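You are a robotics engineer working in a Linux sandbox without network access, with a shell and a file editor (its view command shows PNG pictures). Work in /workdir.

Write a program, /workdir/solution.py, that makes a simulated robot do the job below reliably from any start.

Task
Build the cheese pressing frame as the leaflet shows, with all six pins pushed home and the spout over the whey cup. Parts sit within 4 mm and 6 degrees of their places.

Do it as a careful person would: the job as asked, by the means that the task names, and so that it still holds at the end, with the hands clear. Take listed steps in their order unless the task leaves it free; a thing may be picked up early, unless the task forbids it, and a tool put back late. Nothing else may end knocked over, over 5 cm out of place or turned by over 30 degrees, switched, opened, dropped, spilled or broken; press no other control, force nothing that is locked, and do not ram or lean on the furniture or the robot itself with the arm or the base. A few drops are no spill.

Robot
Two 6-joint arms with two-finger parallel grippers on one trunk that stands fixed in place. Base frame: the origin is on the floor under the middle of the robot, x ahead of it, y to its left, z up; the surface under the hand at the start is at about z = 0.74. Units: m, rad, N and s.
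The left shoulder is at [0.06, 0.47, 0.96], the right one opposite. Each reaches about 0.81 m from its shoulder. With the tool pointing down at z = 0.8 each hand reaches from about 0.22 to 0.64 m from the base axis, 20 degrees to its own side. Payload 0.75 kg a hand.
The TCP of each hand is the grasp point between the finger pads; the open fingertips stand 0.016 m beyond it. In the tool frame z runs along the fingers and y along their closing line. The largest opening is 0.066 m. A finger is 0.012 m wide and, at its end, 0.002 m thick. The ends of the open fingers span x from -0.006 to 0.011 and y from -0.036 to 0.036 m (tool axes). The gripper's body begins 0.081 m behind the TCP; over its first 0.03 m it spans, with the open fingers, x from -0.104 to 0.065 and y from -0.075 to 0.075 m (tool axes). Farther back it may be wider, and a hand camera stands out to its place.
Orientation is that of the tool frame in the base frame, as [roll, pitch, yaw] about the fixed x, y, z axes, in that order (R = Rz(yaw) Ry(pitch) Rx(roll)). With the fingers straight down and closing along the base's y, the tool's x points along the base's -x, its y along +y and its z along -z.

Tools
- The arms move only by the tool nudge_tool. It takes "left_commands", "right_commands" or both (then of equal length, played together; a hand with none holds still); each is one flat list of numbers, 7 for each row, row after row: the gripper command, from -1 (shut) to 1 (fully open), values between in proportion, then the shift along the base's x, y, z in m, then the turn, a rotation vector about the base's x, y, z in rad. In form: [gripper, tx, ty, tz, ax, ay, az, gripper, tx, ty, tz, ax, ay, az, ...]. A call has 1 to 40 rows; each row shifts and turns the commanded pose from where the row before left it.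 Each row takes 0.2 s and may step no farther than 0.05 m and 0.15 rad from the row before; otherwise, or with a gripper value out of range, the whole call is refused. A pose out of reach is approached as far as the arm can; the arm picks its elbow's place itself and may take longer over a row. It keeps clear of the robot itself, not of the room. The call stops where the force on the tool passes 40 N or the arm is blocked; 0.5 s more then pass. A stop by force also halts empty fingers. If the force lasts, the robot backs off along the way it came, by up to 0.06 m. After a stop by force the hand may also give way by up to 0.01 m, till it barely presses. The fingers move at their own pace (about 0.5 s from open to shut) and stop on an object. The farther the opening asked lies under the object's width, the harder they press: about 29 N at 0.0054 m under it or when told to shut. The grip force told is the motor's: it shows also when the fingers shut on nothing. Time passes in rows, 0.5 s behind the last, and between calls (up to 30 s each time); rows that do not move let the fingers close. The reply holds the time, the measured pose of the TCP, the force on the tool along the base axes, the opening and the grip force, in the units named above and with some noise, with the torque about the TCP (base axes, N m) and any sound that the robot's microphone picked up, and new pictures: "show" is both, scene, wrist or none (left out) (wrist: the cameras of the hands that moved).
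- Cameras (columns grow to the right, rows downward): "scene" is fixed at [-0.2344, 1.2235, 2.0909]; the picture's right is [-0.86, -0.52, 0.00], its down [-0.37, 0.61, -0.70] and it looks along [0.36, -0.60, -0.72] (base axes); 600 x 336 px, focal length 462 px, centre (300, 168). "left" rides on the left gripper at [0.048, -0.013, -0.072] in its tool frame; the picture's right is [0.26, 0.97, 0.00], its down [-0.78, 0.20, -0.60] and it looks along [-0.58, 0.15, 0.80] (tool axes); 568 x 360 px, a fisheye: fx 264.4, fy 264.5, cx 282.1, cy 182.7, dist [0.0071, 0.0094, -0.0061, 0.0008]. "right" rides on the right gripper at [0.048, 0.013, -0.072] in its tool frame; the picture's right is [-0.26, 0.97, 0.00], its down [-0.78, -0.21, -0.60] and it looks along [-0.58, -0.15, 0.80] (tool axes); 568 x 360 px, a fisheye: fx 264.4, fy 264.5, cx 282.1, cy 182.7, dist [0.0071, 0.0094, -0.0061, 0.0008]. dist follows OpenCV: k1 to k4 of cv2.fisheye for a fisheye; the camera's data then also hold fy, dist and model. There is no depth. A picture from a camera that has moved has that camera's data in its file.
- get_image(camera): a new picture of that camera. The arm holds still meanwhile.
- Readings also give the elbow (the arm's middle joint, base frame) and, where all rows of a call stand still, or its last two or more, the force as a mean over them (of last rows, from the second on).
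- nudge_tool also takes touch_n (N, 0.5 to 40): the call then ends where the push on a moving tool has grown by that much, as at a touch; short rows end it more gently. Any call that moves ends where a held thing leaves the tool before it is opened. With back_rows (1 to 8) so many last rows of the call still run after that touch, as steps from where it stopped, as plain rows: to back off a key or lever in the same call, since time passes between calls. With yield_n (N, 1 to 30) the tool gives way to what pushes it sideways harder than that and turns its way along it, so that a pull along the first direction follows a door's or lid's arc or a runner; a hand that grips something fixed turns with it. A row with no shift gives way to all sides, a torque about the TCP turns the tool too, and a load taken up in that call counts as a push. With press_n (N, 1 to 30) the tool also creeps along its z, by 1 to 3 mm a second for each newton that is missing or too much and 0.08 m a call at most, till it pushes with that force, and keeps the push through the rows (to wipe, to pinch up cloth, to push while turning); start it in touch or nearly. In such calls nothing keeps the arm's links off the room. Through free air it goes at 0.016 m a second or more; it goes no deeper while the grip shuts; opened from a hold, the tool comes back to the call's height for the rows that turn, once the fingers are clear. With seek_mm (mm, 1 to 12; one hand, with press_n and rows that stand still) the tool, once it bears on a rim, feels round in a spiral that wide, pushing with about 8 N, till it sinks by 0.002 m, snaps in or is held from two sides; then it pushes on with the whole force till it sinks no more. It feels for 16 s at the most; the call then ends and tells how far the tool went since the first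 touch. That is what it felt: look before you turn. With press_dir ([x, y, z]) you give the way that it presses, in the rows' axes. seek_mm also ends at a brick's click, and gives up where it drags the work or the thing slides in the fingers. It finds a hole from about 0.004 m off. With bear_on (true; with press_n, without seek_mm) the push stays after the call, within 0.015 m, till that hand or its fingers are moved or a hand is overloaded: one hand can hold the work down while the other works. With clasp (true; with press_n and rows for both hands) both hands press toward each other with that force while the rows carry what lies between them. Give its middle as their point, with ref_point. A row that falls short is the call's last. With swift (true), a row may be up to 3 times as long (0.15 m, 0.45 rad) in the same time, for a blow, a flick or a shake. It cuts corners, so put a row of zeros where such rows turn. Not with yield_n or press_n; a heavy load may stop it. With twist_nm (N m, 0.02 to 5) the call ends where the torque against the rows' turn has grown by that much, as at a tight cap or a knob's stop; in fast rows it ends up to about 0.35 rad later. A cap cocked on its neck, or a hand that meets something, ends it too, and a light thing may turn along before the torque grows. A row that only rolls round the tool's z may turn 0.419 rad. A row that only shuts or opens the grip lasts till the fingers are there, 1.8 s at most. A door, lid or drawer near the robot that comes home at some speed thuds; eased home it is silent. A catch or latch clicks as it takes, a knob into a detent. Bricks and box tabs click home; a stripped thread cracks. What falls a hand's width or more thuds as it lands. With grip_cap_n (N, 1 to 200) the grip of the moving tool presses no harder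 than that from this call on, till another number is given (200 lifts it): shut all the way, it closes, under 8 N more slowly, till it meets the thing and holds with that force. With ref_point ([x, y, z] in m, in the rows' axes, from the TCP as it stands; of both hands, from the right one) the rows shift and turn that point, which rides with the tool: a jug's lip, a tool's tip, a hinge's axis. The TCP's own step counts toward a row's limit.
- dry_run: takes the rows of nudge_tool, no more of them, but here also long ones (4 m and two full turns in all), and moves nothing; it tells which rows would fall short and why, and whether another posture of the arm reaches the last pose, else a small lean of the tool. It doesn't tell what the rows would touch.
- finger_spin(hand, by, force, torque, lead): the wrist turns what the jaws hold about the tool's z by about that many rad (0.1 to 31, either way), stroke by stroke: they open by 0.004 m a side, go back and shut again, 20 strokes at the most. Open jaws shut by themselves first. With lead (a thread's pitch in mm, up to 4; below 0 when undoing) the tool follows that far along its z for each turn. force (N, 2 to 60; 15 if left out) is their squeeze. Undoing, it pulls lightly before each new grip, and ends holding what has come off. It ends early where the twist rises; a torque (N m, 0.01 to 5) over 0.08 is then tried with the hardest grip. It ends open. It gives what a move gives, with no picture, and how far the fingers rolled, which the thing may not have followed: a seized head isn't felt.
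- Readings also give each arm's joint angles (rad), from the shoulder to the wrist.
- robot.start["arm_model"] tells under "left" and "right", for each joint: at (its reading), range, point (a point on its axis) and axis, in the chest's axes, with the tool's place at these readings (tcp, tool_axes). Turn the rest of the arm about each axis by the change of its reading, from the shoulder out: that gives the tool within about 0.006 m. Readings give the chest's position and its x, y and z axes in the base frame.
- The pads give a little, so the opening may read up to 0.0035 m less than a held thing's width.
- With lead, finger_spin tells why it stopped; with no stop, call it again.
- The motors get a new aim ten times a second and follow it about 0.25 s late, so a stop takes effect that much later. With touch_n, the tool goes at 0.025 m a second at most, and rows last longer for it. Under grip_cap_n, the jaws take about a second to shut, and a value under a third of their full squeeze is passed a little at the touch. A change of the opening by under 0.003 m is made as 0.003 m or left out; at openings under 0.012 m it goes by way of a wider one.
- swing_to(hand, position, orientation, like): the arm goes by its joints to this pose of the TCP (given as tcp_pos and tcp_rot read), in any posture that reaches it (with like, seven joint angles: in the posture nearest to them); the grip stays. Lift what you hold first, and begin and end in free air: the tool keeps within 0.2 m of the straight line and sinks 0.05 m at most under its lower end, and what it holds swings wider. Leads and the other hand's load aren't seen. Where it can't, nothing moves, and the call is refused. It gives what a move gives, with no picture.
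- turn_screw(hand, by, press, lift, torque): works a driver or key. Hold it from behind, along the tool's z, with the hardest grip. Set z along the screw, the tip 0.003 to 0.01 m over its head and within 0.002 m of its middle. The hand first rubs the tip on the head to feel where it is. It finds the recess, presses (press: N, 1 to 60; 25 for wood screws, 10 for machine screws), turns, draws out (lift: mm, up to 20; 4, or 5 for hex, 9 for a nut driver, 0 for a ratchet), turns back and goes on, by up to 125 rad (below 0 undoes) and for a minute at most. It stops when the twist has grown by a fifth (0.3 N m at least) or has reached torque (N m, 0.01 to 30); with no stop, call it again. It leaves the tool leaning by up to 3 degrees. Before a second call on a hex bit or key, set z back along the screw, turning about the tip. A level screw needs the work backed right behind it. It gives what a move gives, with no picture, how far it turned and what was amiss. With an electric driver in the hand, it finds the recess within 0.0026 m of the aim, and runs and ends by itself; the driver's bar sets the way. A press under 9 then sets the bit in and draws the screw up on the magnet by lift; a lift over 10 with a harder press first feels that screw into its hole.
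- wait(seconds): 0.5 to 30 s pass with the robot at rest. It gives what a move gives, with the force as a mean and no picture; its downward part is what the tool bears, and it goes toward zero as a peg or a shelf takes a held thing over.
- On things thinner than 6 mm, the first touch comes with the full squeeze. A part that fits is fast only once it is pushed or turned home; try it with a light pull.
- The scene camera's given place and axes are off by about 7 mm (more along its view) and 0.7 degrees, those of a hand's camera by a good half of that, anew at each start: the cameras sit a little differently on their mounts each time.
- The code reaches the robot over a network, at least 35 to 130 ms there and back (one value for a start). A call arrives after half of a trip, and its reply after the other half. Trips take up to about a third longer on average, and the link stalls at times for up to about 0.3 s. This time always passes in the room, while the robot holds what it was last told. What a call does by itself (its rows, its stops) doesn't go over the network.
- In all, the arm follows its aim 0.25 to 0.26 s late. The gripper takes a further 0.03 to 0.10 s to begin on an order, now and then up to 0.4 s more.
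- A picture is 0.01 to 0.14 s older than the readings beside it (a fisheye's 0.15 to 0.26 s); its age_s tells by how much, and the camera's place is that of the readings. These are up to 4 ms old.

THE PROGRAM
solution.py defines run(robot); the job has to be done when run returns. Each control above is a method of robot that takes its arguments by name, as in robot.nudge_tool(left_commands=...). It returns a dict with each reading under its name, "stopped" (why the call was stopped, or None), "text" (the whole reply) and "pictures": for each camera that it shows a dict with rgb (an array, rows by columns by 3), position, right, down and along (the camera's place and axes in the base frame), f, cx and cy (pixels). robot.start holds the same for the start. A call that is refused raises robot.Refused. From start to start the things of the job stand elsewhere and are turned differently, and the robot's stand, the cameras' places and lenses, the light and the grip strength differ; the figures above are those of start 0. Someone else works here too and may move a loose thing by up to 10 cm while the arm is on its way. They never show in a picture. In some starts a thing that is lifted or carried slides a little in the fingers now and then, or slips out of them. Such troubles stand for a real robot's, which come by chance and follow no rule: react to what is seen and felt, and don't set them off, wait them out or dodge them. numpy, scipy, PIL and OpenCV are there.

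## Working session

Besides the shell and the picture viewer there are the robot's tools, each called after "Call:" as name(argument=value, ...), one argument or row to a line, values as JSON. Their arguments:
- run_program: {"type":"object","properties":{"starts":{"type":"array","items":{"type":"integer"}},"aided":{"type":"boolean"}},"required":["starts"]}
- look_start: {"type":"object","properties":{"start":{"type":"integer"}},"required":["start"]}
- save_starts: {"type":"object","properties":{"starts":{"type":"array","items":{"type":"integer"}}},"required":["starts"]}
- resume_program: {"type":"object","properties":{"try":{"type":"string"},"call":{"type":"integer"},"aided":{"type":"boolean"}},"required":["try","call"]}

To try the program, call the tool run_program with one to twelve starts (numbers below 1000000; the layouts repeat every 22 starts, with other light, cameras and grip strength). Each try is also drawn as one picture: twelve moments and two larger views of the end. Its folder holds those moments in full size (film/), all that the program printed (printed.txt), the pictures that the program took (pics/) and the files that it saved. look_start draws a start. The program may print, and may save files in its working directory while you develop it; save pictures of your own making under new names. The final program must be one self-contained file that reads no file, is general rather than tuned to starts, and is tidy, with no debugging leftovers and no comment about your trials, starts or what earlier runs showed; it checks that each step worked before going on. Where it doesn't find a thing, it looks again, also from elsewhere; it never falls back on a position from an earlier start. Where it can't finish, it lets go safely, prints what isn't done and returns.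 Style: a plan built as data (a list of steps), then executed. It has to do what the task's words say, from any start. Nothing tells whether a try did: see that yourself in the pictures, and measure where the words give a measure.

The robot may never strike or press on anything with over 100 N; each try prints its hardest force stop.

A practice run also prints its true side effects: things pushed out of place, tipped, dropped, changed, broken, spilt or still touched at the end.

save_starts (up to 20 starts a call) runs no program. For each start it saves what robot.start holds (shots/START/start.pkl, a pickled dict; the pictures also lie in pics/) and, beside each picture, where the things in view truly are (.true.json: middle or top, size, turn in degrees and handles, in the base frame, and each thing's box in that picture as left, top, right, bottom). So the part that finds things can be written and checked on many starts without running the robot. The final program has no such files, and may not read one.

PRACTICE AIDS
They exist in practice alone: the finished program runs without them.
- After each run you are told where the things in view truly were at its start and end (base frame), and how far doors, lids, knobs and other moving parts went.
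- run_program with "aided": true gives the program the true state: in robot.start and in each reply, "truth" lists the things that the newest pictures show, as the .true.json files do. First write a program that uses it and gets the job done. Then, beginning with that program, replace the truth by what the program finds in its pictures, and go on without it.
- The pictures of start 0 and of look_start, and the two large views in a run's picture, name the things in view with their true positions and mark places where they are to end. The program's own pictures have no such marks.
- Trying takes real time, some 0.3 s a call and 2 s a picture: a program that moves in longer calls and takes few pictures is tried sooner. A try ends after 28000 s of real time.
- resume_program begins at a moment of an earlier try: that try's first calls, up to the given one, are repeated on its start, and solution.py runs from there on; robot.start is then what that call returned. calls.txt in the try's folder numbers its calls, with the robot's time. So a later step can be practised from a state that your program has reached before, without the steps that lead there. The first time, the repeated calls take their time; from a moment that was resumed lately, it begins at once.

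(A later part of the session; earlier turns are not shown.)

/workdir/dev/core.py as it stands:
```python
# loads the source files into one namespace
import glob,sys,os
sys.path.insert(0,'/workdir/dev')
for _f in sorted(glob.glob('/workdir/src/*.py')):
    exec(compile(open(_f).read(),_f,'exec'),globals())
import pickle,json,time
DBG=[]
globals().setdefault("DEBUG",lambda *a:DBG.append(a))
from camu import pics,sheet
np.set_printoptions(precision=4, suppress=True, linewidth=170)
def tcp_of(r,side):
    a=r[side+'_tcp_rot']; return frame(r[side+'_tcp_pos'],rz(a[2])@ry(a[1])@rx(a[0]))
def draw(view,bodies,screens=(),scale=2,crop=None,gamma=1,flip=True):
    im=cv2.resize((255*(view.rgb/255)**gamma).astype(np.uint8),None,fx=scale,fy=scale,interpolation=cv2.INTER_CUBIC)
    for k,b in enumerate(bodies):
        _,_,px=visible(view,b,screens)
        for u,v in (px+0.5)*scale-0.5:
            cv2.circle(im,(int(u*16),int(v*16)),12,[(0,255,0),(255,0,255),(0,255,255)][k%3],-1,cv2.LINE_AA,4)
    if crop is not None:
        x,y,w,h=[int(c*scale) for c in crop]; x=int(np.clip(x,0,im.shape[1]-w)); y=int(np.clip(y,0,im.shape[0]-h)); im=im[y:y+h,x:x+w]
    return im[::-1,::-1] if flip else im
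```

```bash
cd /workdir && cat src/j_scene.py src/k_planner.py; cat dev/tail.py dev/build.py
```

```text
# ---------------------------------------------------------------- collisions and routes

def skin(shape, spacing):
    """Points about the spacing apart on the surface of a shape, its corners among them."""
    low, high = shape.skeleton.min(0), shape.skeleton.max(0)
    points = np.random.default_rng(0).uniform(low - 2 * MM, high + 2 * MM, (20000, 3))
    for _ in range(2):
        depth = shape.distance(points)
        slope = np.column_stack([shape.distance(points + 1e-5 * axis) - depth for axis in np.eye(3)])
        points = points - unit(slope) * depth[:, None]
    points = np.vstack([shape.skeleton, points[np.abs(shape.distance(points)) < 0.3 * MM]])
    chosen, apart = [], np.full(len(points), np.inf)
    while apart.max() > 0.75 * spacing:
        chosen.append(np.argmax(apart))
        apart = np.minimum(apart, np.linalg.norm(points - points[chosen[-1]], axis=1))
    return points[chosen]


@functools.cache
def part_skin(kind):
    return skin(SHAPES[kind], 12 * MM)


@functools.cache
def hand_skin():
    """Points on the hand with its fingers shut, the way each one moves as they open, and the room each one needs."""
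    tips = [(x, sign * y, 16) for x in (-1.6, 3.2, 8.1) for y in (0.01, 2.5) for sign in (1, -1)]
    fine, coarse, palm = skin(finger_shape(0.001), 6 * MM), skin(finger_shape(0.001), 13 * MM), skin(PALM, 22 * MM)
    fingers = np.vstack([fine[fine[:, 2] > -0.012], coarse[coarse[:, 2] <= -0.012]])
    fingers[:, 1] -= 0.5 * MM * np.sign(fingers[:, 1])
    fingers = np.vstack([np.array(tips) * MM, fingers])
    points = np.vstack([fingers, palm])
    opening = np.concatenate([np.sign(fingers[:, 1]) / 2, np.zeros(len(palm))])[:, None] * EY
    return points, opening, np.interp(-points[:, 2], [-0.012, 0.04, 0.08, 0.2], np.array([0.8, 3, 6, 12]) * MM)


def arm_bodies(belief, side):
    """One arm and its hand, as obstacles."""
    limb = belief.limbs[side]
    _, elbow, wrist = limb.chain.links(limb.joints + limb.offsets)
    links = Shape(20)
    links.tube(limb.chain.shoulder / MM, elbow[0] / MM, 60)
    links.tube(elbow[0] / MM, wrist[0] / MM, 48)
    return [Body(links, np.eye(4))] + belief.hand_bodies(side)


class Scene:
    """The obstacles for one arm, as the belief has them now."""

    FAR = 30 * MM

    def __init__(self, belief, side, without=(), alone=False, ghosts=()):
        self.belief, self.side, self.limb = belief, side, belief.limbs[side]
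        self.things = {thing: Body(thing.shape, belief.pose(thing)) for thing in belief.things
                       if not thing.lost and thing.holder != side and thing not in without}
        pillar = Shape(20)
        pillar.disc(-220, 40, 95)
        self.fixtures = [*belief.table.fixtures, *belief.table.beyond, *ghosts, Body(pillar, frame(self.limb.chain.shoulder))]
        self.other = [] if alone else arm_bodies(belief, other_side(side))

    def distances(self, points, bodies):
        """For rows of points the distance of each to the nearest body, if that is near."""
        flat = points.reshape(-1, 3)
        best, low, high = np.full(len(flat), 1.0), flat.min(0), flat.max(0)
        for body in bodies:
            centre, radius = carry(body.pose, body.shape.ball[0]), body.shape.ball[1] + 2.5 * self.FAR
            if (centre + radius < low).any() or (centre - radius > high).any():
                continue
            corners = carry(body.pose, body.shape.skeleton)
            start, end = corners.min(0) - 2.5 * self.FAR, corners.max(0) + 2.5 * self.FAR
            near = np.flatnonzero((flat[:, 2] < end[2]) & (flat[:, 1] > start[1]) & (flat[:, 1] < end[1])
                                  & (flat[:, 0] > start[0]) & (flat[:, 0] < end[0]))
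            if len(near):
                best[near] = np.minimum(best[near], body.shape.distance(carry(inverse(body.pose), flat[near])))
        return best.reshape(points.shape[:-1])

    def room(self, joints, gap, load=None, mates=()):
        """The room to spare, up to FAR, at true joint angles: from the table, and from everything else.

        The load is a kind of part and its pose in the tool's frame (one for all, or one for each row).
        It may touch its mates; the hand may not.
        """
        tools, elbows, wrists = self.limb.chain.links(joints)
        points, opening, needs = hand_skin()
        hand = points + opening * np.reshape(gap, (-1, 1, 1))
        hand = hand @ tools[:, :3, :3].transpose(0, 2, 1) + tools[:, None, :3, 3]
        fore = wrists[:, None] + np.linspace(0, 1, 8)[:, None] * (elbows - wrists)[:, None]
        bodies = list(self.things.values())
        points, needs = np.concatenate([hand, fore], 1), np.concatenate([needs, np.full(8, 55 * MM)])
        table = (points[..., 2] - TABLE - needs).min(1)
        rest = (self.distances(points, bodies + self.fixtures) - needs).min(1)
        if self.other:
            rest = np.minimum(rest, (self.distances(points[:, ::-2], self.other) - needs[::-2]).min(1) - 15 * MM)
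        if load:
            poses = tools @ load[1]
            points = part_skin(load[0]) @ poses[:, :3, :3].transpose(0, 2, 1) + poses[:, None, :3, 3]
            bodies = [body for thing, body in self.things.items() if thing not in mates]
            rest = np.minimum(rest, self.distances(points, bodies + self.fixtures + self.other).min(1))
            if not mates:
                table = np.minimum(table, points[..., 2].min(1) - TABLE)
        return np.minimum(table, self.FAR), np.minimum(rest, self.FAR)

    def route(self, goal, gap):
        """Waypoints (true joint angles) of a free way from where the arm is to the goal, or None.

        Edges between drawn nodes are checked as the search comes upon them, and cost the more the tighter they are.
        """
        chain, rng, held = self.limb.chain, self.belief.rng, self.belief.held(self.side)
        load = held and (held.kind, held.pose)
        ends = np.array([self.limb.joints + self.limb.offsets, goal])
        tools = chain.links(ends)[0]
        end_room = np.minimum(*self.room(ends, gap, load))

        def toll(joints):
            poses, room = chain.links(joints)[0], np.minimum(*self.room(joints, gap, load))
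            wanted = np.min([np.linalg.norm(poses[:, :3, 3] - tool[:3, 3], axis=1) / 4 + 0.025 * np.abs(joints - end).max(1)
                             + there - 2 * MM for tool, end, there in zip(tools, ends, end_room)], axis=0).clip(max=22 * MM)
            tipped = (poses @ held.pose)[:, 2, 2] < 0.6 if held and held.kind in ("cup", "dish", "mould") else False
            return np.where((room < np.minimum(wanted, 4 * MM)) | tipped, np.inf, 0.003 * (np.maximum(wanted - room, 0) / MM) ** 2)

        def detour(joints, wide):
            """A node near these joint angles that is clear of everything, if there is one."""
            pose = chain.pose(joints)
            poses = np.repeat(pose[None], 24, 0)
            inward = unit((chain.shoulder - pose[:3, 3]) * (1, 1, 0))
            shifts = rng.uniform(0, wide, (24, 1)) * EZ + rng.uniform(0, wide, (24, 1)) ** 2 / wide * inward + rng.normal(0, wide / 8, (24, 3))
            poses[:, :3, 3] += shifts
            drawn = chain.solve(poses)
            drawn[:, 3:] = np.where(rng.random((24, 1)) < 0.5, joints[3:], drawn[:, 3:])
            costs = np.linalg.norm(shifts, axis=1) + 0.03 * chain.strain(drawn) + toll(drawn) + 10 * (self.FAR - np.minimum(*self.room(drawn, gap, load)))
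            return drawn[np.argsort(costs)[:min(np.isfinite(costs).sum(), 1)]]

        raised = chain.solve(np.array([pose for tool in tools for pose in (shifted(tool, 0.05 * EZ), shifted(tool, 0.12 * EZ), backed(tool, 0.06))]))
        nodes, tolls, best = np.vstack([ends, raised[np.isfinite(chain.strain(raised) + toll(raised))]]), {}, None
        for turn_count in range(150):
            lengths = np.linalg.norm((nodes[:, None] - nodes) * (0.5, 0.5, 0.4, 0.15, 0.2, 0.12), axis=2)
            costs = lengths + 0.03 + 0.02 * turn_count * lengths ** 2
            for (i, j), paid in tolls.items():
                costs[i, j] = costs[j, i] = lengths[i, j] + 0.03 + paid
            previous = dijkstra(costs, indices=1, return_predecessors=True)[1]
            if previous[0] < 0:
                nodes = np.vstack([nodes, detour(nodes[rng.integers(len(nodes), size=2)].mean(0), 0.3)])
                continue
            path = [0]
            while path[-1] != 1:
                path.append(previous[path[-1]])
            edges = [tuple(sorted(edge)) for edge in zip(path, path[1:])]
            unknown = [edge for edge in edges if edge not in tolls]
            if not unknown:
                best = nodes[path]
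                if sum(tolls[edge] for edge in edges) < 0.02 + 0.005 * turn_count:
                    break
            i, j = max(unknown, key=lengths.__getitem__) if unknown else max(edges, key=tolls.get)
            line = np.linspace(nodes[i], nodes[j], int(lengths[i, j] / 0.014) + 2)
            paid = toll(line)
            tolls[i, j] = paid.max()
            if paid.max() > 0.02:
                nodes = np.vstack([nodes, detour(line[rng.choice(np.flatnonzero(paid == paid.max()))], 0.12 + 0.002 * turn_count)])
        return best


# ---------------------------------------------------------------- choosing arms, grips, spots and viewpoints

@dataclass
class Berth:
    """Where a part is taken or left: its pose there, the way out, how far that runs in its mates, and the mates."""
    pose: np.ndarray
    way: np.ndarray = field(default_factory=EZ.copy)
    depth: float = 0.0
    mates: tuple = ()


@dataclass
class Hold:
    """How an arm serves a berth: the grip, the symmetry that the part is turned by, and the opening of the jaws."""
    cost: float
    side: str
    grip: Grip
    symmetry: np.ndarray
    gap: float


@dataclass
class Move:
    """The next move of a part: the hold that picks it up, and the spot for it if it cannot go straight to its seat."""
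    cost: float
    thing: Thing
    pick: Hold
    spot: Berth = None


BACK_OFF = 60 * MM      # the open hand comes and goes this far along its fingers
STAND_OFF = 25 * MM     # a part is brought this near to its mates by a free route
RELAY_COST = 1.6


@functools.cache
def usable_grips(kind):
    """The grips in which the part stays clear of the palm. Those that hide its leading end from the camera cost more."""
    palm, grips = hand_skin()[0][~hand_skin()[1].any(1)], []
    for grip in GRIPS[kind][0]:
        if SHAPES[kind].distance(carry(grip.tool, palm)).min() > 5 * MM:
            end = carry(inverse(grip.tool), [0.04 * (kind == "pin"), 0, 0]) - (0.048, 0, -0.072)
            grips.append(replace(grip, cost=grip.cost + 0.5 * (end[0] > 0 and kind not in ("lever", "guide bar"))))
    return grips


def stations(tools, berth):
    """Tool poses on the way of the open hand to the part, and on the way of the part out of the berth."""
    backs, outs = np.array([0, 0.2, 0.5, 1]) * BACK_OFF, np.linspace(0, berth.depth + STAND_OFF, 4)[1:]
    poses = np.repeat(tools[:, None], len(backs) + len(outs), 1)
    poses[:, :len(backs), :3, 3] -= backs[:, None] * tools[:, None, :3, 2]
    poses[:, len(backs):, :3, 3] += outs[:, None] * berth.way
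    return poses, len(backs)


def strains(limb, tools):
    joints = limb.chain.solve(tools).reshape(tools.shape[:-2] + (6,))
    return limb.chain.strain(joints - limb.offsets), joints


def right_way_up(kind, pose):
    """The symmetries that leave a part, as it lies, with that side up for which its grips are made."""
    ups = (pose @ GRIPS[kind][1])[:, 2, :3] @ (-EY if KINDS[kind].resting[2, 1] else EZ)
    return GRIPS[kind][1][ups > ups.max() - 0.02]


def holds(scene, kind, berth, grips, taking):
    """The best hold for each of these grips that can serve the berth."""
    if not grips:
        return {}
    symmetries = GRIPS[kind][1] if berth.mates else right_way_up(kind, berth.pose)
    in_part = np.array([grip.tool for grip in grips])
    which, turned = (grid.ravel() for grid in np.indices((len(grips), len(symmetries))))
    poses, opened = stations(berth.pose @ symmetries[turned] @ in_part[which], berth)
    strain, joints = strains(scene.limb, poses)
    cost = strain.max(1)
    if kind == "pin" and not berth.mates:
        cost += 2 * np.abs((berth.pose @ symmetries[turned])[:, 2, 1])
    keep = np.flatnonzero(cost < 2.5)
    if not len(keep):
        return {}
    which, turned, joints, cost = which[keep], turned[keep], joints[keep], cost[keep]
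    widths = np.array([grips[k].width for k in which])

    def crowding(rows, gaps):
        table, rest = (room.reshape(rows.shape[:2]).min(1) for room in scene.room(rows.reshape(-1, 6), np.repeat(gaps, rows.shape[1])))
        return np.where((table > -0.8 * MM) & (rest > -1.2 * MM), 1.2 * np.clip(1 - rest / (8 * MM), 0, 2) ** 2, np.inf)

    cost = cost + crowding(joints[:, opened:], widths) / 2
    best = {}
    for spare, extra in ((20 * MM, 0.0), (11 * MM, 0.3), (6 * MM, 0.9)) if taking else ((8 * MM, 0.0),):
        gaps = np.clip(widths + spare, 13 * MM, MAX_GAP)
        total = cost + crowding(joints[:, :opened], gaps) + extra
        for k in np.flatnonzero(np.isfinite(total)):
            grip = grips[which[k]]
            if grip not in best or total[k] < best[grip].cost:
                best[grip] = Hold(total[k], scene.side, grip, symmetries[turned[k]], gaps[k])
    return best


def free_spots(belief, thing, count):
    """Random poses in which the part would lie on the bare table clear of all others, and the room round each."""
    table, kind = belief.table, KINDS[thing.kind]
    free = table.top()
    for body in table.fixtures + [Body(other.shape, other.pose) for other in belief.things
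                                  if other is not thing and not other.lost and not other.holder]:
        rows, columns = table.cells(carry(body.pose, body.shape.skeleton))
        cv2.fillConvexPoly(free, cv2.convexHull(np.column_stack([columns, rows]).astype(np.int32)), 0)
    room = cv2.distanceTransform(free, cv2.DIST_L2, 5) * table.CELL
    cells = table.grid[(room > 20 * MM) & (table.grid[..., 0] < 0.7)]
    poses = np.tile(np.eye(4), (count, 1, 1))
    poses[:, :3, :3], poses[:, :3, 3] = rz(belief.rng.uniform(-np.pi, np.pi, count)), cells[belief.rng.integers(len(cells), size=count)]
    poses = poses @ kind.resting
    room = room[table.cells(part_skin(kind.name)[:60] @ poses[:, :3, :3].transpose(0, 2, 1) + poses[:, None, :3, 3])].min(1)
    return poses[room > 11 * MM], room[room > 11 * MM]


def reach_costs(belief, kind, poses, others):
    """For each pose on the table a lower bound on the cost of serving it, with the holds at the move's other end."""
    best = np.full(len(poses), np.inf)
    for side, other in others.items():
        grips = sorted(other, key=lambda grip: grip.cost + other[grip].cost)[:40]
        if grips:
            limb = belief.limbs[side]
            near = np.flatnonzero(np.linalg.norm((poses[:, :3, 3] - limb.chain.shoulder)[:, :2], axis=1) < 0.72)
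            in_part = right_way_up(kind, poses[0])[::1 + (kind not in ("pin", "guide bar")), None] @ np.array([grip.tool for grip in grips])
            costs = strains(limb, poses[near, None, None] @ in_part)[0] + [grip.cost + other[grip].cost for grip in grips]
            best[near] = np.minimum(best[near], costs.min((1, 2), initial=np.inf))
    return best


def cheapest(first, second):
    """The cost of the best pair of holds with the same arm and grip, and the first of that pair."""
    pairs = [(grip.cost + hold.cost + second[side][grip].cost, hold)
             for side in first for grip, hold in first[side].items() if grip in second.get(side, ())]
    return min(pairs, key=lambda pair: pair[0], default=(np.inf, None))


class Planner:
    """Works out moves for one part, with some things thought away if asked."""

    def __init__(self, belief, thing, without=(), sides=SIDES, ghosts=()):
        self.belief, self.thing, self.kind = belief, thing, thing.kind
        self.scenes = {side: Scene(belief, side, (thing, *without), True, ghosts) for side in sides}

    def serve(self, berth, taking, among=None):
        return {side: holds(scene, self.kind, berth, list(among.get(side, ())) if among else usable_grips(self.kind), taking)
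                for side, scene in self.scenes.items()}

    def picks(self):
        if self.thing.holder:
            grip = replace(self.thing.grip, tool=inverse(self.thing.pose), cost=0.0)
            return {self.thing.holder: {grip: Hold(0.0, self.thing.holder, grip, np.eye(4), grip.width)}}
        return self.serve(Berth(self.thing.pose), True)

    def ease(self):
        """The cost of the easiest pick."""
        return min((grip.cost + hold.cost for picks in self.picks.values() for grip, hold in picks.items()), default=np.inf)

    def fittings(self, seat):
        grips = {side: usable_grips(self.kind) + list(self.picks.get(side, ())) * bool(self.thing.holder) for side in SIDES}
        return self.serve(seat, False, {side: [grip for grip in grips[side] if not grip.makeshift] for side in SIDES})

    def direct(self, fittings):
        cost, pick = cheapest(self.picks, fittings)
        return Move(cost, self.thing, pick)

    def relay(self, fittings=None, dislike=lambda places: 0):
        """The best move to a spot on the table, from which the part can then be fitted (if fittings are given)."""
        poses, room = free_spots(self.belief, self.thing, 12000)
        best = Move(np.inf, self.thing, None)
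        within = np.ones(len(poses), bool)
        for served in filter(None, (self.picks, fittings)):
            shoulders = np.reshape([self.belief.limbs[side].chain.shoulder[:2] for side in served if served[side]], (-1, 2))
            within &= (np.linalg.norm(poses[:, None, :2, 3] - shoulders, axis=2) < 0.7).any(1)
        poses, room = poses[within][:900], room[within][:900]
        if not len(poses):
            return best
        plain = RELAY_COST + 0.6 * np.clip(1 - room / (45 * MM), 0, 1) ** 2 + dislike(poses[:, :3, 3])
        bounds = plain + reach_costs(self.belief, self.kind, poses, self.picks)
        if fittings:
            bounds += reach_costs(self.belief, self.kind, poses, fittings)
        for tried, k in enumerate(np.argsort(bounds)[:40]):
            if bounds[k] + 0.03 * tried >= best.cost:
                break
            spot = Berth(poses[k])
            cost, pick = cheapest(self.picks, self.serve(spot, False, self.picks))
            if fittings and np.isfinite(cost):
                cost += cheapest(self.serve(spot, True, fittings), fittings)[0]
            if cost + plain[k] < best.cost:
                best = Move(cost + plain[k], self.thing, pick, spot)
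        return best


def viewpoints(belief, side, target, distance, lowest=60, tried=()):
    """Joint angles, best first, from which the camera sees a point clear of the fingers, from at least so many degrees up."""
    limb, scene = belief.limbs[side], Scene(belief, side)
    sight = unit(limb.mount[:3, :3] @ [0, -0.36, 1])
    yaw, pitch, roll, far = (grid.ravel() for grid in np.meshgrid(
        np.arange(-180, 180, 15) * DEG, np.arange(-70, 51, 10) * DEG, np.array([-20, 0, 20]) * DEG, [0.85, 1, 1.2]))
    tools = np.tile(np.eye(4), (len(yaw), 1, 1))
    tools[:, :3, :3] = rz(yaw) @ ry(pitch) @ rx(roll) @ DOWN
    rays = tools[:, :3, :3] @ sight
    eyes = target - rays * distance * far[:, None]
    tools[:, :3, 3] = eyes - tools[:, :3, :3] @ limb.mount[:3, 3]
    strain, joints = strains(limb, tools)
    cost = (strain + 0.2 * np.linalg.norm(joints - limb.joints, axis=1) + 1.5 * np.abs(np.log(far)) + 0.5 * np.abs(roll)
            + 4 * np.maximum(lowest * DEG - np.arcsin(-rays[:, 2]), 0))
    for eye in tried:
        cost += 2 * np.exp(-np.linalg.norm(eyes - eye, axis=1) / (0.35 * distance))
    order = np.argsort(cost)[:200]
    order = order[np.isfinite(cost[order])]
    if not len(order):
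        return []
    held = belief.held(side)
    room = np.minimum(*scene.room(joints[order], MAX_GAP, held and (held.kind, held.pose)))
    cost = np.where(room > 15 * MM, cost[order], np.inf)
    for body in list(scene.things.values()) + scene.fixtures + scene.other:
        into = inverse(body.pose)
        if body.shape.distance(carry(into, [target]))[0] > 12 * MM:
            cost += 2 * body.shape.hides(carry(into, target), carry(into, eyes[order]), 4 * MM)
    return [joints[order[k]] for k in np.argsort(cost)[:4] if np.isfinite(cost[k])]


# ======== development wrapper
import pickle, time, zlib, base64, traceback, io, copy
np.set_printoptions(precision=1, suppress=True, linewidth=200)
LOG = []; CK = {}; STATE = dict(calls=0, depth=0, rt=0.0, pics=0)
def say(*a): LOG.append(dict(kind='say', call=STATE['calls'], text=' ' * STATE['depth'] + ' '.join(map(str, a))))
class Spy:
    def __init__(s, robot): s.robot = robot; s.start = robot.start; s.Refused = robot.Refused
    def __getattr__(s, name):
        f = getattr(s.robot, name)
        def g(**kw):
            t = time.time(); r = f(**kw); STATE['rt'] += time.time() - t; STATE['calls'] += 1
            e = dict(kind=name, rt=time.time() - t, call=STATE['calls'], kw=kw, r={k: v for k, v in r.items() if k not in ('pictures',) and (k != 'text' or r.get('stopped') or len(kw) > 1)})
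            if name == 'get_image':
                p = dict(r['pictures'][kw['camera']]); p['rgb'] = cv2.imencode('.png', np.ascontiguousarray(p['rgb']))[1]; e['pic'] = p; STATE['pics'] += 1
            LOG.append(e); return r
        return g
def pack(shop):
    b = shop.belief
    d = dict(cov=b.cov, limbs={s: {k: v for k, v in vars(l).items() if k != 'chain'} for s, l in b.limbs.items()},
             things=[{**vars(t), 'grip': t.grip and vars(t.grip)} for t in b.things], seen=np.packbits(b.table.seen), bare=np.packbits(b.table.bare),
             hands={s: {k: v for k, v in vars(h).items() if k not in ('robot', 'belief', 'limb')} for s, h in shop.hands.items()},
             parts={k: b.things.index(t) for k, t in shop.parts.items()}, calls=STATE['calls'])
    return zlib.compress(pickle.dumps(d))
def unpack(shop, blob):
    d = pickle.loads(zlib.decompress(blob)); b = shop.belief; b.cov = d['cov']
    for s in SIDES: vars(b.limbs[s]).update(d['limbs'][s]); vars(shop.hands[s]).update(d['hands'][s])
    b.things = []
    for t in d['things']:
        x = Thing(t['kind'], t['pose'], t['slot']); vars(x).update(t); x.grip = t['grip'] and Grip(**t['grip']); b.things.append(x)
    for k in ('seen', 'bare'): setattr(b.table, k, np.unpackbits(d[k])[:b.table.seen.size].reshape(b.table.seen.shape).astype(bool))
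    if b.of_kind('base'): b.table.place_fixtures(b.of_kind('base')[0].pose[:3, 3]); b.table.mark_edge()
    shop.parts = {k: b.things[i] for k, i in d['parts'].items()}; STATE['calls'] = d['calls']
def brief(x):
    if isinstance(x, (Thing, Step)): return x.kind
    if isinstance(x, Mouth): return '@' + x.mate
    if isinstance(x, Hold): return f'{x.side} c{x.cost:.1f}+{x.grip.cost:.1f} w{x.grip.width*1e3:.0f} gap{x.gap*1e3:.0f} z{np.round(x.grip.tool[:3,2]*100).astype(int)} x{np.round(x.grip.tool[:3,0]*100).astype(int)} at{np.round(x.grip.tool[:3,3]*1e3).astype(int)}' + ' MK' * x.grip.makeshift
    if isinstance(x, Berth): return str(x.pose[:3, 3] * 100)
    if isinstance(x, Move): return f'move {x.thing.kind} {x.cost:.1f}' + (' via ' + brief(x.spot) if x.spot else '')
    if isinstance(x, dict): return ' '.join(t.kind.replace(' ', '')[:6] + '-' * (not v) for t, v in x.items() if v is not None)
    if isinstance(x, (float, np.floating)): return f'{x*1e3:.1f}m' if abs(x) < 0.1 else f'{x:.2f}'
    if isinstance(x, np.ndarray): return str(x * 100) if x.shape == (3,) else ''
    if isinstance(x, (list, tuple)): return '(' + ' '.join(map(brief, x)) + ')' if isinstance(x, tuple) else ''
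    return str(x)
def traced(cls, name, extra=None, pre=False):
    f = getattr(cls, name)
    def g(self, *a, **k):
        head = name + ' ' + ' '.join(map(brief, a if name in ('take', 'put', 'next_move', 'jaws') else a[3:4] if name == 'move_to' else ()))
        if pre: say(head); head = '/' + name
        STATE['depth'] += 1
        try: r = f(self, *a, **k)
        except Exception as e:
            STATE['depth'] -= 1; say(head, '!!', repr(e)[:150]); raise
        STATE['depth'] -= 1
        if pre is None and STATE['depth'] > 1: return r
        if not pre or r is not None or extra: say(head, '->', brief(r), extra(self, *a) if extra else '')
        return r
    setattr(cls, name, g)
_look = Lookout.look
def look(self, side, *a, **k):
    b = self.belief; n = [t for t in b.things if not t.lost]; before = pack(self) if KEEP_LOOKS else None; held = b.held(side); h0 = held and held.pose; t0 = b.limbs[side].tool()
    r = _look(self, side, *a, **k)
    LOG.append(dict(kind='snap', call=STATE['calls'], side=side, before=before, camera=b.camera(side), tools={s: (l.tool(), l.gap) for s, l in b.limbs.items()},
                    things=[(t.kind, b.pose(t), r.get(t), t.holder) for t in b.things if not t.lost]))
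    say('look', side[0], sum(v is True for v in r.values()), *['-' + t.kind for t, v in r.items() if v is False], *([f'held:{r.get(held)}'] if held else []), *['NEW ' + t.kind for t in b.things if not t.lost and t not in n], *['LOST ' + t.kind for t in n if t.lost],
        'dtool', step_to(t0, b.limbs[side].tool())[:3] * 1e3, *(['dheld', step_to(h0, held.pose) * [1e3, 1e3, 1e3, 57, 57, 57]] if held else []))
    return r
Lookout.look = look
_drive = Hand.drive
def drive(self, rows, ways=None):
    e = dict(kind='drive', side=self.side, q0=self.limb.joints.copy(), centre0=self.bias.copy(), aim=self.aim.copy(), n=len(rows), ways=ways)
    _drive(self, rows, ways); e.update(q1=self.limb.joints.copy(), centre1=self.bias.copy(), call=STATE['calls']); LOG.append(e)
Hand.drive = drive
def lastF(s):
    r = next(e for e in LOG[::-1] if e['kind'] == 'nudge_tool')['r']; return f"F{np.array(r[s + '_wrist_force'])}"
def err(self, goal, point=None, *a):
    t = self.limb.tool(); point = goal[:3, 3] if not isinstance(point, np.ndarray) else point
    return f"err{leverage(goal[:3, 3], point) @ step_to(goal, t) * [1e3, 1e3, 1e3, 57, 57, 57]} {lastF(self.side)}"
def seated(self, thing, step, *a):
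    if thing.holder: return ''
    st = self.seat(step); c = thing.shape.ball[0]; d = step_to(st.pose, thing.pose)
    return f"off{(carry(thing.pose, c) - carry(st.pose, c)) * 1e3} rot{d[3:] * 57} h{self.height(thing, step) * 1e3:.1f}"
for _n in ('take', 'put', 'bring', 'survey', 'enter'): traced(Workshop, _n, pre=True)
traced(Workshop, 'review', lambda s, h, st, *a: seated(s, s.parts[st.name], st))
for _n in ('fit', 'poke'): traced(Workshop, _n, pre=True)
for _n in ('next_move',): traced(Workshop, _n)
traced(Workshop, 'move_to')
traced(Hand, 'jaws', lambda s, *a: f'{s.limb.gap*1e3:.1f}')
for _n in ('steer', 'glide'): traced(Hand, _n, err)
traced(Hand, 'seek', lambda s, *a: ' '.join(l[:90] for l in LOG[-1]['r']['text'].split('\n') if 'touch' in l or 'stopped' in l))
_do = Workshop.do
def do(self, step):
    CK[STATE['calls']] = pack(self); say('==== STEP', step.name, 'call', STATE['calls'])
    return _do(self, step)
Workshop.do = do
def run(robot):
    t0 = time.time(); spy = Spy(robot)
    if RESUME:
        pictures = dict(robot.start.get('pictures') or {})
        for s in SIDES: pictures[s] = dict(rgb=np.zeros((8, 8, 3)), f=1, cx=0, cy=0, position=[0, 0, 0], right=EX, down=EY, along=EZ)
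        spy.start = {**START, 'pictures': pictures}
    LOG.append(dict(kind='start', start={k: v for k, v in spy.start.items() if k != 'pictures'}))
    shop = Workshop(spy)
    try:
        if RESUME: unpack(shop, base64.b64decode(RESUME))
        else: shop.prepare()
        for step in PLAN:
            if step.name not in shop.parts: shop.do(step)
            if step.name == UNTIL: break
    except Exception:
        print(traceback.format_exc()[-500:])
    CK[STATE['calls']] = pack(shop)
    print(f"calls {STATE['calls']} pics {STATE['pics']} real {time.time() - t0:.0f} s, in calls {STATE['rt']:.0f} s; checkpoints {list(CK)}")
    pickle.dump(dict(log=LOG, ck=CK), open('log.pkl', 'wb'))
    open('trace.txt', 'w').write(''.join(f"{e['call']} {e['text']}\n" for e in LOG if e['kind'] == 'say'))
# usage: build.py final | build.py [until=NAME] [resume=RUN:CALL]
import sys,glob,pickle,base64,os
os.chdir('/workdir')
src=''.join(open(f).read() for f in sorted(glob.glob('src/*.py')))
o=dict(a.split('=') for a in sys.argv[1:] if '=' in a)
if 'final' not in sys.argv:
    blob=start=None
    if 'resume' in o:
        r,c=o['resume'].split(':'); d=pickle.load(open(glob.glob(f'runs/{r}*/log.pkl')[0],'rb')); blob=base64.b64encode(d['ck'][int(c)]).decode()
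        start={k:(v if not hasattr(v,'tolist') else v.tolist()) for k,v in d['log'][0]['start'].items() if k.startswith(('left_','right_','chest'))}
    src+=f"\nRESUME={blob!r}\nSTART={start!r}\nUNTIL={o.get('until')!r}\nKEEP_LOOKS={o.get('keep','1')=='1'}\n"+open('dev/tail.py').read()
    if 'extra' in o: src+=open(o['extra']).read()
open('solution.py','w').write(src); compile(src,'solution.py','exec')
```

```bash
cd /workdir && cat dev/tr.sh dev/fol.py dev/lg.py dev/t.py dev/x3.py; bash dev/tr.sh 027 226 404 | cut -c1-170
```

```text
# tr.sh RUN [from] [to] : compact trace
awk -v a=${2:-0} -v b=${3:-99999} '$1>=a && $1<=b' /workdir/runs/$1*/trace.txt | grep -v -E "^[0-9]+ +(jaws [1-9]|bring $|fit $|enter $|poke $|/bring -> )" | sed -E 's/ -> None//; s/ +/ /g; s/\[ /[/g; s/ \]/]/g' | cut -c1-170
from lg import *
L=log(sys.argv[1]); a,b=int(sys.argv[2]),int(sys.argv[3])
f=lambda v:' '.join(f'{1000*x:5.1f}' for x in v)
for e in L:
    if e['kind']=='drive' and a<=e['call']<=b:
        print(e['call'],e['n'],'B     ' if e['ways'] is None else ''.join('-0+'[int(w)+1] for w in e['ways']),'dq',f(np.clip(e['q1']-e['q0'],-.0999,.0999)),'| aim-q',f(e['aim']-e['q1']),'| dcentre',f(e['centre1']-e['centre0']))
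from core import *
import glob,zlib,types
os.chdir('/workdir')
def log(r): return pickle.load(open(glob.glob(f'runs/{r}*/log.pkl')[0],'rb'))['log']
def pic(L,c):
    p=dict(next(e for e in L if e['kind']=='get_image' and e['call']==c)['pic']); p['rgb']=cv2.imdecode(p['rgb'],1); return p
def snap(L,c): return next(e for e in L if e['kind']=='snap' and e['call']==c)
def overlay(L,c,scale=1,crop=None,lines=True,focus=None,size=(240,180),gamma=0.85):
    s=snap(L,c); v=View(pic(L,c)); v.pose=s['camera']
    B=[Body(SHAPES[k],p) for k,p,r,h in s['things']]; H=[Body(finger_shape(g),t) for t,g in s['tools'].values()]
    if focus is not None:
        k,p,*_=next((t for t in s['things'] if t[3]),None) if focus[0]=='held' else min((t for t in s['things'] if t[0]==focus[0]),key=lambda t:np.linalg.norm(t[1][:3,3]-v.pose[:3,3]))
        px=v.project(carry(p,np.array(focus[1])*MM)); crop=(px[0]-size[0]/2,px[1]-size[1]/2,*size)
    return np.ascontiguousarray(draw(v,B+H if lines else [],B+H,scale=scale,crop=crop,gamma=gamma))
def belief_at(L,c):
    g={}; exec(open('dev/tail.py').read().split('def brief')[0],globals())
    st=dict(L[0]['start']); st['pictures']={s:dict(rgb=np.zeros((8,8,3)),f=1,cx=0,cy=0,position=[0,0,0],right=EX,down=EY,along=EZ) for s in SIDES}
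    shop=Workshop(types.SimpleNamespace(start=st)); unpack(shop,snap(L,c)['before'] if not isinstance(c,bytes) else c); return shop
if __name__=='__main__':
    # lg.py RUN calls... [s=scale] [raw] [f=kind:x,y,z] [w=W,H]
    L=log(sys.argv[1]); o=dict(a.split('=') for a in sys.argv[2:] if '=' in a); C=[int(a) for a in sys.argv[2:] if a.isdigit()]
    f=o.get('f'); f=f and (f.split(':')[0].replace('_',' '),eval(f.split(':')[1]) if ':' in f else (0,0,0))
    ims=[overlay(L,c,float(o.get('s',2 if f else 1)),lines=l,focus=f,size=eval(o.get('w','240,180'))) for l in ((False,) if 'raw' in sys.argv else (False,True) if 'both' in sys.argv else (True,)) for c in C]
    sheet(ims,'v/a.png',int(o.get('c',min(len(ims),len(C) if 'both' in sys.argv and len(C)>1 else 3 if f else 2))),C*2)
from lg import *
d=pickle.load(open(glob.glob('runs/025*/log.pkl')[0],'rb')); shop=belief_at(d['log'],d['ck'][279]); b=shop.belief
th=b.held('right'); step=PLAN[5]; berth=shop.seat(step)
T=shop.tool_for(th,shifted(berth.pose,(berth.depth+STAND_OFF)*berth.way)); l=b.limbs['right']; q=l.chain.solve(T)[0]
np.set_printoptions(precision=3,suppress=True); sc=Scene(b,'right')
for k in range(5):
    t=time.time(); r=sc.route(q,l.gap); print(time.time()-t, r is not None and (len(r),[np.minimum(*sc.room(np.linspace(a,c,30),l.gap,(th.kind,th.pose))).min().round(4) for a,c in zip(r,r[1:])]))

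def run(robot):
    def show(r): print(r['clock'], r['left_tcp_pos'], r['left_tcp_rot'], r['left_wrist_force'], r['left_joint angles'], (r['stopped'] or '')[-70:])
    def go(rows, **kw): r = robot.nudge_tool(left_commands=[float(v) for row in rows for v in (1, *row, 0, 0, 0)], **kw); show(r); return r
    go([(0, 0, 0.02)] * 3); go([(0.02, 0.02, 0)] * 8)
    go([(0, 0, -0.005)] * 8)
    go([(0, 0, 0.005)] * 8)
    go([(0, 0, -0.005)] * 8)
    go([(0, 0, 0.005)] * 8, touch_n=0.5)
    go([(0, 0, 0)])
    go([(0, 0, 0.005)] * 8)
    go([(0, 0, -0.005)] * 8)
    go([(0.04, 0, 0)] * 10)
    go([(0, 0, 0)])
    go([(-0.01, 0, 0)] * 5)
    go([(0, 0, 0.005)] * 8)
    go([(0, 0, -0.005)] * 8)
226 ==== STEP cup call 226
226 next_move cup -> move cup 0.4 
226 take cup left c0.0+0.0 w43 gap63 z[0 21 -98] x[0 98 21] at[0 -5 26]
231 look l 11 dtool [0.5 0.4 -0.4]
233 glide err[-3. 0.8 0.8 0.1 0.1 -0.3] F[1.8 -1.3 2.3]
234 look l 6 dtool [0.2 0.2 -0.3]
235 glide err[-0. 0.9 -0. -0.1 0.2 0.] F[0.3 -1.6 3.1]
236 steer err[0.5 -0.1 -0.1 -0.2 0.2 0.1] F[0.6 -1.2 3.6]
237 steer err[-0.5 0.4 -0.1 -0.2 0.3 0.] F[-0.4 -1.2 1.9]
238 jaws 0.0m 41.7
239 jaws 0.0m 41.7
240 glide err[0.9 -0.6 -1.6 0.4 -0.2 0.3] F[0.4 0.8 -5.1]
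241 look l 7 held:True dtool [-0.1 0.5 -0.1] dheld [-0.3 0.1 -0.2 -0.4 -0.1 -0.1]
243 look l 5 held:True dtool [0.3 0.6 1.2] dheld [0. -0.2 -0.3 0.3 -0.1 0.1]
244 glide err[-2.6 1. -2.8 0.2 -0. -0.4] F[1.3 -3.3 0.9]
245 look l 5 held:True dtool [-0. 0.5 0.] dheld [-0.1 -0. 0. 0. -0.2 0.]
246 glide err[2.3 -1.7 2.9 -0.4 -0. 0.1] F[-1.6 2.5 1.7]
247 steer err[-1.2 2.3 -1.8 -0.7 0.1 0.4] F[2.8 -3.8 0.]
247 move_to 8.5m -> 2.1m 
248 steer err[0.4 -0.9 2.2 -0.7 0.1 0.4] F[-3.1 7.3 0.7]
248 move_to 8.5m -> 2.2m 
249 steer err[-0.1 -1.9 6. -1.5 -0.3 0.7] F[-1. 2.8 11.8]
249 move_to -2.0m -> 6.0m 
252 glide err[0.4 -2.3 -1.3 0.5 -0.3 0.1] F[-0.4 -0.6 -4.8]
253 look l 8 dtool [-0.2 0.8 -0.2]
253 review -> True off[-1.5 0.1 1.6] rot[-0.5 -0.4 -0.] h1.6
253 ==== STEP dish call 253
253 next_move dish -> move dish 0.6 
253 take dish right c0.0+0.1 w4 gap24 z[43 25 -87] x[75 43 50] at[-32 37 24]
259 look r 6 dtool [-0.1 0.3 -0.2]
261 glide err[-1.4 -0.1 0.6 -0. 0.2 -0.1] F[2.6 1. 1.8]
262 look r 3 dtool [0.1 -1.1 -0.9]
263 glide err[-0.9 -0.7 0. 0.1 0.2 -0.1] F[-8.8 -3.1 1.8]
264 steer err[0.3 0.2 0.3 0.1 0.1 0.1] F[-9.5 -2.7 2.4]
265 steer err[0.6 0.3 -0. -0. -0.3 0.] F[5.3 1.5 -0.2]
266 jaws 0.0m 1.7
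267 jaws 0.0m 1.7
268 glide err[-1.9 -1. -4.6 -0.5 0.7 0.] F[11.2 3.9 -5.6]
269 look r 4 held:True dtool [0.2 -0.8 -0.7] dheld [-1.5 -0.1 -1. -0.3 -0.8 0.6]
272 look r 9 -pin held:True dtool [-0.6 0.9 0.7] dheld [-0. -0.1 0.2 0.1 0. 0.1]
273 glide err[-0.4 0.7 0.5 -0. 0.2 0.2] F[1. 1.8 2.1]
274 look r 8 -pin held:True dtool [-0.8 -0.5 -0.3] dheld [-0. -0. 0. 0. -0. 0.]
275 glide err[0. -0.9 -0.1 0. 0.2 0.3] F[1.2 1. 0.5]
276 steer err[-0.5 -0.8 -1. -0.1 0.2 0.3] F[0.3 -1.6 1.]
276 move_to 8.5m -> 2.9m 
277 steer err[-0.4 -0.6 -0.5 -0.5 0.3 0.3] F[-5.4 -11.4 0.5]
277 move_to 8.5m -> -0.5m 
278 steer err[1.1 1.5 2.8 -0.5 0.1 -0.] F[-5.5 -13.7 3.8]
278 move_to -2.0m -> 2.8m 
281 glide err[0.5 0.5 1.4 -0. -0.5 0.] F[5. 10.9 -3.7]
282 look r 13 dtool [-0.8 -0. -0.1]
282 review -> True off[0.6 0.4 1.3] rot[-0.4 0.3 0.3] h1.2
282 ==== STEP mould call 282
282 next_move mould -> move mould 0.2 
282 take mould right c0.0+0.1 w4 gap24 z[0 50 -87] x[0 87 50] at[36 -8 60]
285 look r 1 dtool [0.2 -0.6 -0.3]
287 glide err[-1.4 2.9 -0.2 0.3 -0.1 0.4] F[-9.4 -4.2 1.8]
288 look r 1 dtool [-0.8 0.2 -0.6]
289 glide err[0.4 -0.3 -0.7 0.1 -0.1 -0.1] F[-3.9 -0.9 2.]
290 steer err[-1.5 0.3 0.3 0.1 0. -0.1] F[-9.6 -3.6 2.]
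291 steer err[0.6 -0.2 0.6 0.1 -0.1 -0.1] F[-9.9 -3.3 2.]
292 jaws 0.0m 3.6
293 jaws 0.0m 3.6
294 glide err[-1. -0.2 -6.1 -0.4 0.7 0.2] F[2.8 0.8 -6.9]
295 look r 2 held:True dtool [-0.8 0.1 -0.4] dheld [0.2 -0.1 -0.5 0.7 1.2 0.2]
297 look r 10 held:True dtool [-0.9 0.6 0.2] dheld [0. -0.1 0.2 0.2 0.1 0.1]
298 glide err[1.8 -0.1 0.2 -0.1 0.1 0.3] F[1.2 2.6 0.2]
299 look r 12 held:True dtool [-0.8 0.2 0.9] dheld [0.1 0. 0.2 0. 0.2 -0.]
300 glide err[1. 1.7 4.9 0.7 -0.6 -0.1] F[1.5 3.7 0.2]
301 steer err[-1.3 -3.6 -5.9 -0. -0.1 -0.3] F[-1.1 -3.7 -2.3]
301 move_to 6.7m -> -2.5m 
302 steer err[-0.4 0.5 1.6 0.3 -0.4 -0.4] F[-5.7 -14.1 -0.5]
302 move_to 6.7m -> 1.6m 
303 steer err[1. 0.8 2. 0.2 -0.3 -0.2] F[-4.9 -8.9 0.]
303 move_to -2.0m -> 2.0m 
306 glide err[1.6 0.9 0.9 0.2 -0.2 -0.3] F[0.3 0.7 -4.]
307 look r 11 dtool [-0.8 -0. -0.9]
307 review -> True off[-0.5 0.6 -1.3] rot[0.1 -0.8 0.] h-1.3
307 ==== STEP follower call 307
307 next_move follower -> move follower 0.7 
307 take follower right c0.0+0.3 w31 gap51 z[0 60 -80] x[0 -80 -60] at[0 -2 28]
310 look r 13 dtool [-0.8 -0.4 -0.5]
312 glide err[-0.3 -0.8 0.5 -0.1 -0.1 -0.2] F[-4.6 -3.3 2.9]
313 look r 13 -pin dtool [-0.5 -0.9 -0.4]
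314 glide err[-0.1 0. -0.6 -0.2 0. 0.1] F[-4.3 -3. 2.9]
315 steer err[-0.3 -0.1 -0.1 -0.2 0.1 0.1] F[-4.8 -3.1 3.]
316 steer err[0.2 0.7 0.1 -0.1 -0. 0.1] F[-4.4 -3.4 4.2]
317 jaws 0.0m 30.5
318 jaws 0.0m 30.5
319 glide err[-0.3 -0.4 -1.5 -0.1 0. 0.2] F[4.3 2.2 -5.8]
320 look r 7 -follower held:False dtool [-0.9 -0.8 -0.8] dheld [0.1 -0. -0.1 -0. 0. 0.]
323 look r 8 -follower held:False dtool [-0.6 0.7 0.2] dheld [-0. 0. 0. 0. 0. 0.]
324 glide err[0. 0.1 1. 0.1 -0.4 -0.1] F[-3.2 -8.9 1.1]
325 look r 9 -follower held:False dtool [-1.1 0.1 -0.5] dheld [-0. -0. 0. -0. 0. 0.]
326 glide err[-0.7 0.3 -1.3 -0.4 0.1 0.] F[-5.9 -11.7 -0.2]
327 steer err[0.6 -0.3 1.6 -0.3 0. -0.1] F[-2.6 -6.5 1.1]
327 move_to 20.5m -> 4.9m 
328 steer err[-0.2 -0. -0.6 -0.6 0.2 -0.1] F[-5.7 -12.7 0.6]
328 move_to 20.5m -> -0.6m 
329 steer err[0.1 0.3 0.5 0.1 0. -0.1] F[2.2 3.3 1.5]
329 move_to 10.0m -> 0.5m 
330 steer err[1. -0.1 2.6 0.3 -0.3 0.1] F[-0.5 4.5 4.3]
330 move_to -2.0m -> 2.6m 
333 glide err[0.1 0.4 1. 0.2 -0. 0.] F[6. 13.6 -1.7]
334 look r 10 dtool [-0.5 0.7 -0.2]
334 review -> True off[0.2 0.1 1.1] rot[-0.3 0. -0.] h1.1
334 ==== STEP guide bar call 334
334 next_move guide bar -> move guide bar 0.1 
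334 take guide bar left c0.0+0.1 w38 gap58 z[0 -21 -98] x[0 -98 21] at[0 27 18]
339 look l 2 dtool [-0.1 0.6 -0.2]
341 glide err[-0.8 2.4 -0.6 0.2 -0.1 0.5] F[-5.6 -0.8 1.6]
342 look l 2 dtool [-0.6 0.6 -0.]
343 glide err[-1.2 -1.1 0.5 0. 0.2 0.2] F[-5.1 0.3 3.1]
344 steer err[0.4 -0.6 0.1 0. 0.1 0.1] F[-5.1 -0.1 2.4]
345 steer err[0.5 0.4 -0.1 0. 0. -0.3] F[-3.2 -0.7 3.2]
346 jaws 0.0m 37.2
347 jaws 0.0m 37.2
348 glide err[-0.6 -0.7 -2. -0.3 0.5 -0.2] F[-0.5 -0.1 -5.7]
349 look l 2 held:True dtool [-0.4 0.5 0.] dheld [0.5 0.1 -0.1 -0.6 -0.2 -0.2]
351 look l 10 held:True dtool [-0.5 0.2 0.9] dheld [0. -0. 0. 0.1 0. -0.]
352 glide err[0.9 0.1 -1. 0.2 0. -0.] F[10.8 -8.8 1.3]
353 look l 10 held:True dtool [-0.4 0.3 0.1] dheld [-0. -0. -0. 0. 0. 0.]
354 glide err[0.3 0.4 0.3 -0.1 0.1 0.4] F[1.1 -1.1 2.7]
355 steer err[-0. 0.3 0.8 -0.1 0.1 0.3] F[0. -2.3 2.6]
355 move_to 82.3m -> 6.1m 
356 steer err[-0.3 -0. 0. -0.1 0.1 0.3] F[0.6 -1.2 0.9]
356 move_to 82.3m -> 0.2m 
357 steer err[-0.6 0.8 -1.5 0. 0.2 0.2] F[2.8 -1.8 1.3]
357 move_to 71.8m -> -1.5m 
358 steer err[0.7 -0.1 2.2 0.3 0.5 0.2] F[-3.9 3. -0.3]
358 move_to 60.0m -> 1.8m 
359 glide err[0.1 1.1 -0.8 0.1 -0.1 -0.1] F[8.3 -7.6 -0.8]
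360 look l 11 held:True dtool [0. 0.1 -0.1] dheld [-0. -0. -0. 0. 0.1 0.]
361 glide err[-0.7 0.2 -0.8 -0.1 0.1 0.] F[1.9 -0.7 1.8]
362 steer err[-1. 0.2 -0.1 -0. 0.2 0.1] F[-0.2 1.7 1.3]
362 move_to 42.5m -> 2.6m 
363 steer err[-0.4 -0.6 0.6 -0.1 0.2 0.] F[1. -0.2 2.4]
363 move_to 42.5m -> 0.4m 
364 steer err[-0.6 0.2 1.2 -0.1 0.1 -0.4] F[-0.1 -1. 1.2]
364 move_to 32.0m -> 1.1m 
365 steer err[0.1 -0.5 2.1 -0.2 0.1 -0.3] F[0.2 -1.6 2.4]
365 move_to 17.1m -> 1.8m 
366 steer err[-1.1 -0.6 3.4 -0.3 0.1 -0.6] F[0.4 -0.5 3.]
366 move_to -2.0m -> 2.9m 
369 glide err[1.4 -1.5 1.5 0. -0.3 0.3] F[0.6 -1.1 -3.7]
370 look l 11 dtool [-0.5 0.5 0.3]
370 review -> True off[-0.4 -0.2 0.8] rot[-0.7 0.7 -0.3] h0.8
370 ==== STEP right bar pin call 370
370 next_move pin -> move pin 0.9 
370 take pin right c0.0+0.4 w16 gap36 z[21 0 -98] x[-98 0 -21] at[-12 0 12]
376 look r 11 dtool [-0.2 0.8 0.6]
378 glide err[-0. -2.1 0.8 -0.2 -0.1 -0.1] F[0.6 3.1 1.8]
379 look r 5 dtool [0. -0.2 -0.7]
380 glide err[-0.5 0.1 -0.8 -0.3 0.1 0.] F[-3.6 -10.8 2.7]
381 steer err[0.3 1.5 1. -0.2 -0. -0.] F[-2.3 -7.6 1.3]
382 steer err[0.3 0.6 -1.4 0.1 -0.1 -0.3] F[1.9 6.7 -0.6]
383 jaws 0.0m 14.6
384 jaws 0.0m 14.6
385 glide err[-0.2 0.4 0.6 0. 0.1 0.3] F[0.5 2.3 -4.6]
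386 look r 6 held:True dtool [-1.1 0.6 0.8] dheld [-0.1 0.2 -0.5 -0.1 -0.7 -0.4]
388 look r 16 held:True dtool [0.2 0.6 0.1] dheld [0.5 0.2 -0.7 -0.1 0.4 -0.4]
389 glide err[-0.9 -0. -0.2 -0.1 -0.1 0.2] F[-4.4 -8.6 -1.3]
390 look r 16 held:True dtool [-0.7 -0.2 -0.4] dheld [0. 0. -0.1 -0. -0. -0.]
391 glide err[-0.6 0.7 -0.3 -0.1 -0. 0.3] F[-5. -8.9 -1.]
392 steer err[0.9 -1.4 0.1 -0.1 -0.1 0.2] F[-2.1 -5.1 -0.8]
392 move_to 42.5m -> 2.3m 
393 steer err[-0.4 0.4 -1. 0. -0.1 0.1] F[-4.4 -7.9 -0.1]
393 move_to 42.5m -> 0.4m 
394 steer err[-3.4 2.1 1. 0.2 0.1 -0.] F[-7.7 -8. -0.3]
394 move_to 32.0m -> 3.4m 
395 steer err[-6.9 1.9 -1.5 -0.1 0.6 0.2] F[-5.8 -9. -1.2]
395 move_to 19.4m -> 6.9m 
398 glide err[-0.2 0.8 -0.7 -0. 0.2 -0.2] F[0.9 0. -4.3]
399 look r 13 dtool [0.4 0.1 -0.2]
399 review -> True off[-25.9 -0.2 0.] rot[0. -1.1 -1.3] h25.9
400 glide err[-0.1 -0.9 1.9 -0.1 -0.5 0.3] F[5.5 10.5 0.1]
401 steer err[-1.6 -1.1 0.3 1. -1.1 0.3] F[1.7 2.9 2.1]
402 steer err[-21.1 9.9 -0.3 0.9 0.2 1.8] F[-16.5 -13.8 3.6]
403 glide err[-0.2 2. -0.5 0.3 0.2 0.2] F[5.4 10.7 -0.8]
404 look r 14 -pin dtool [-0. 0.2 0.2]
404 review -> False off[-0. -0. 0.] rot[0. 0. 0.] h0.0
```

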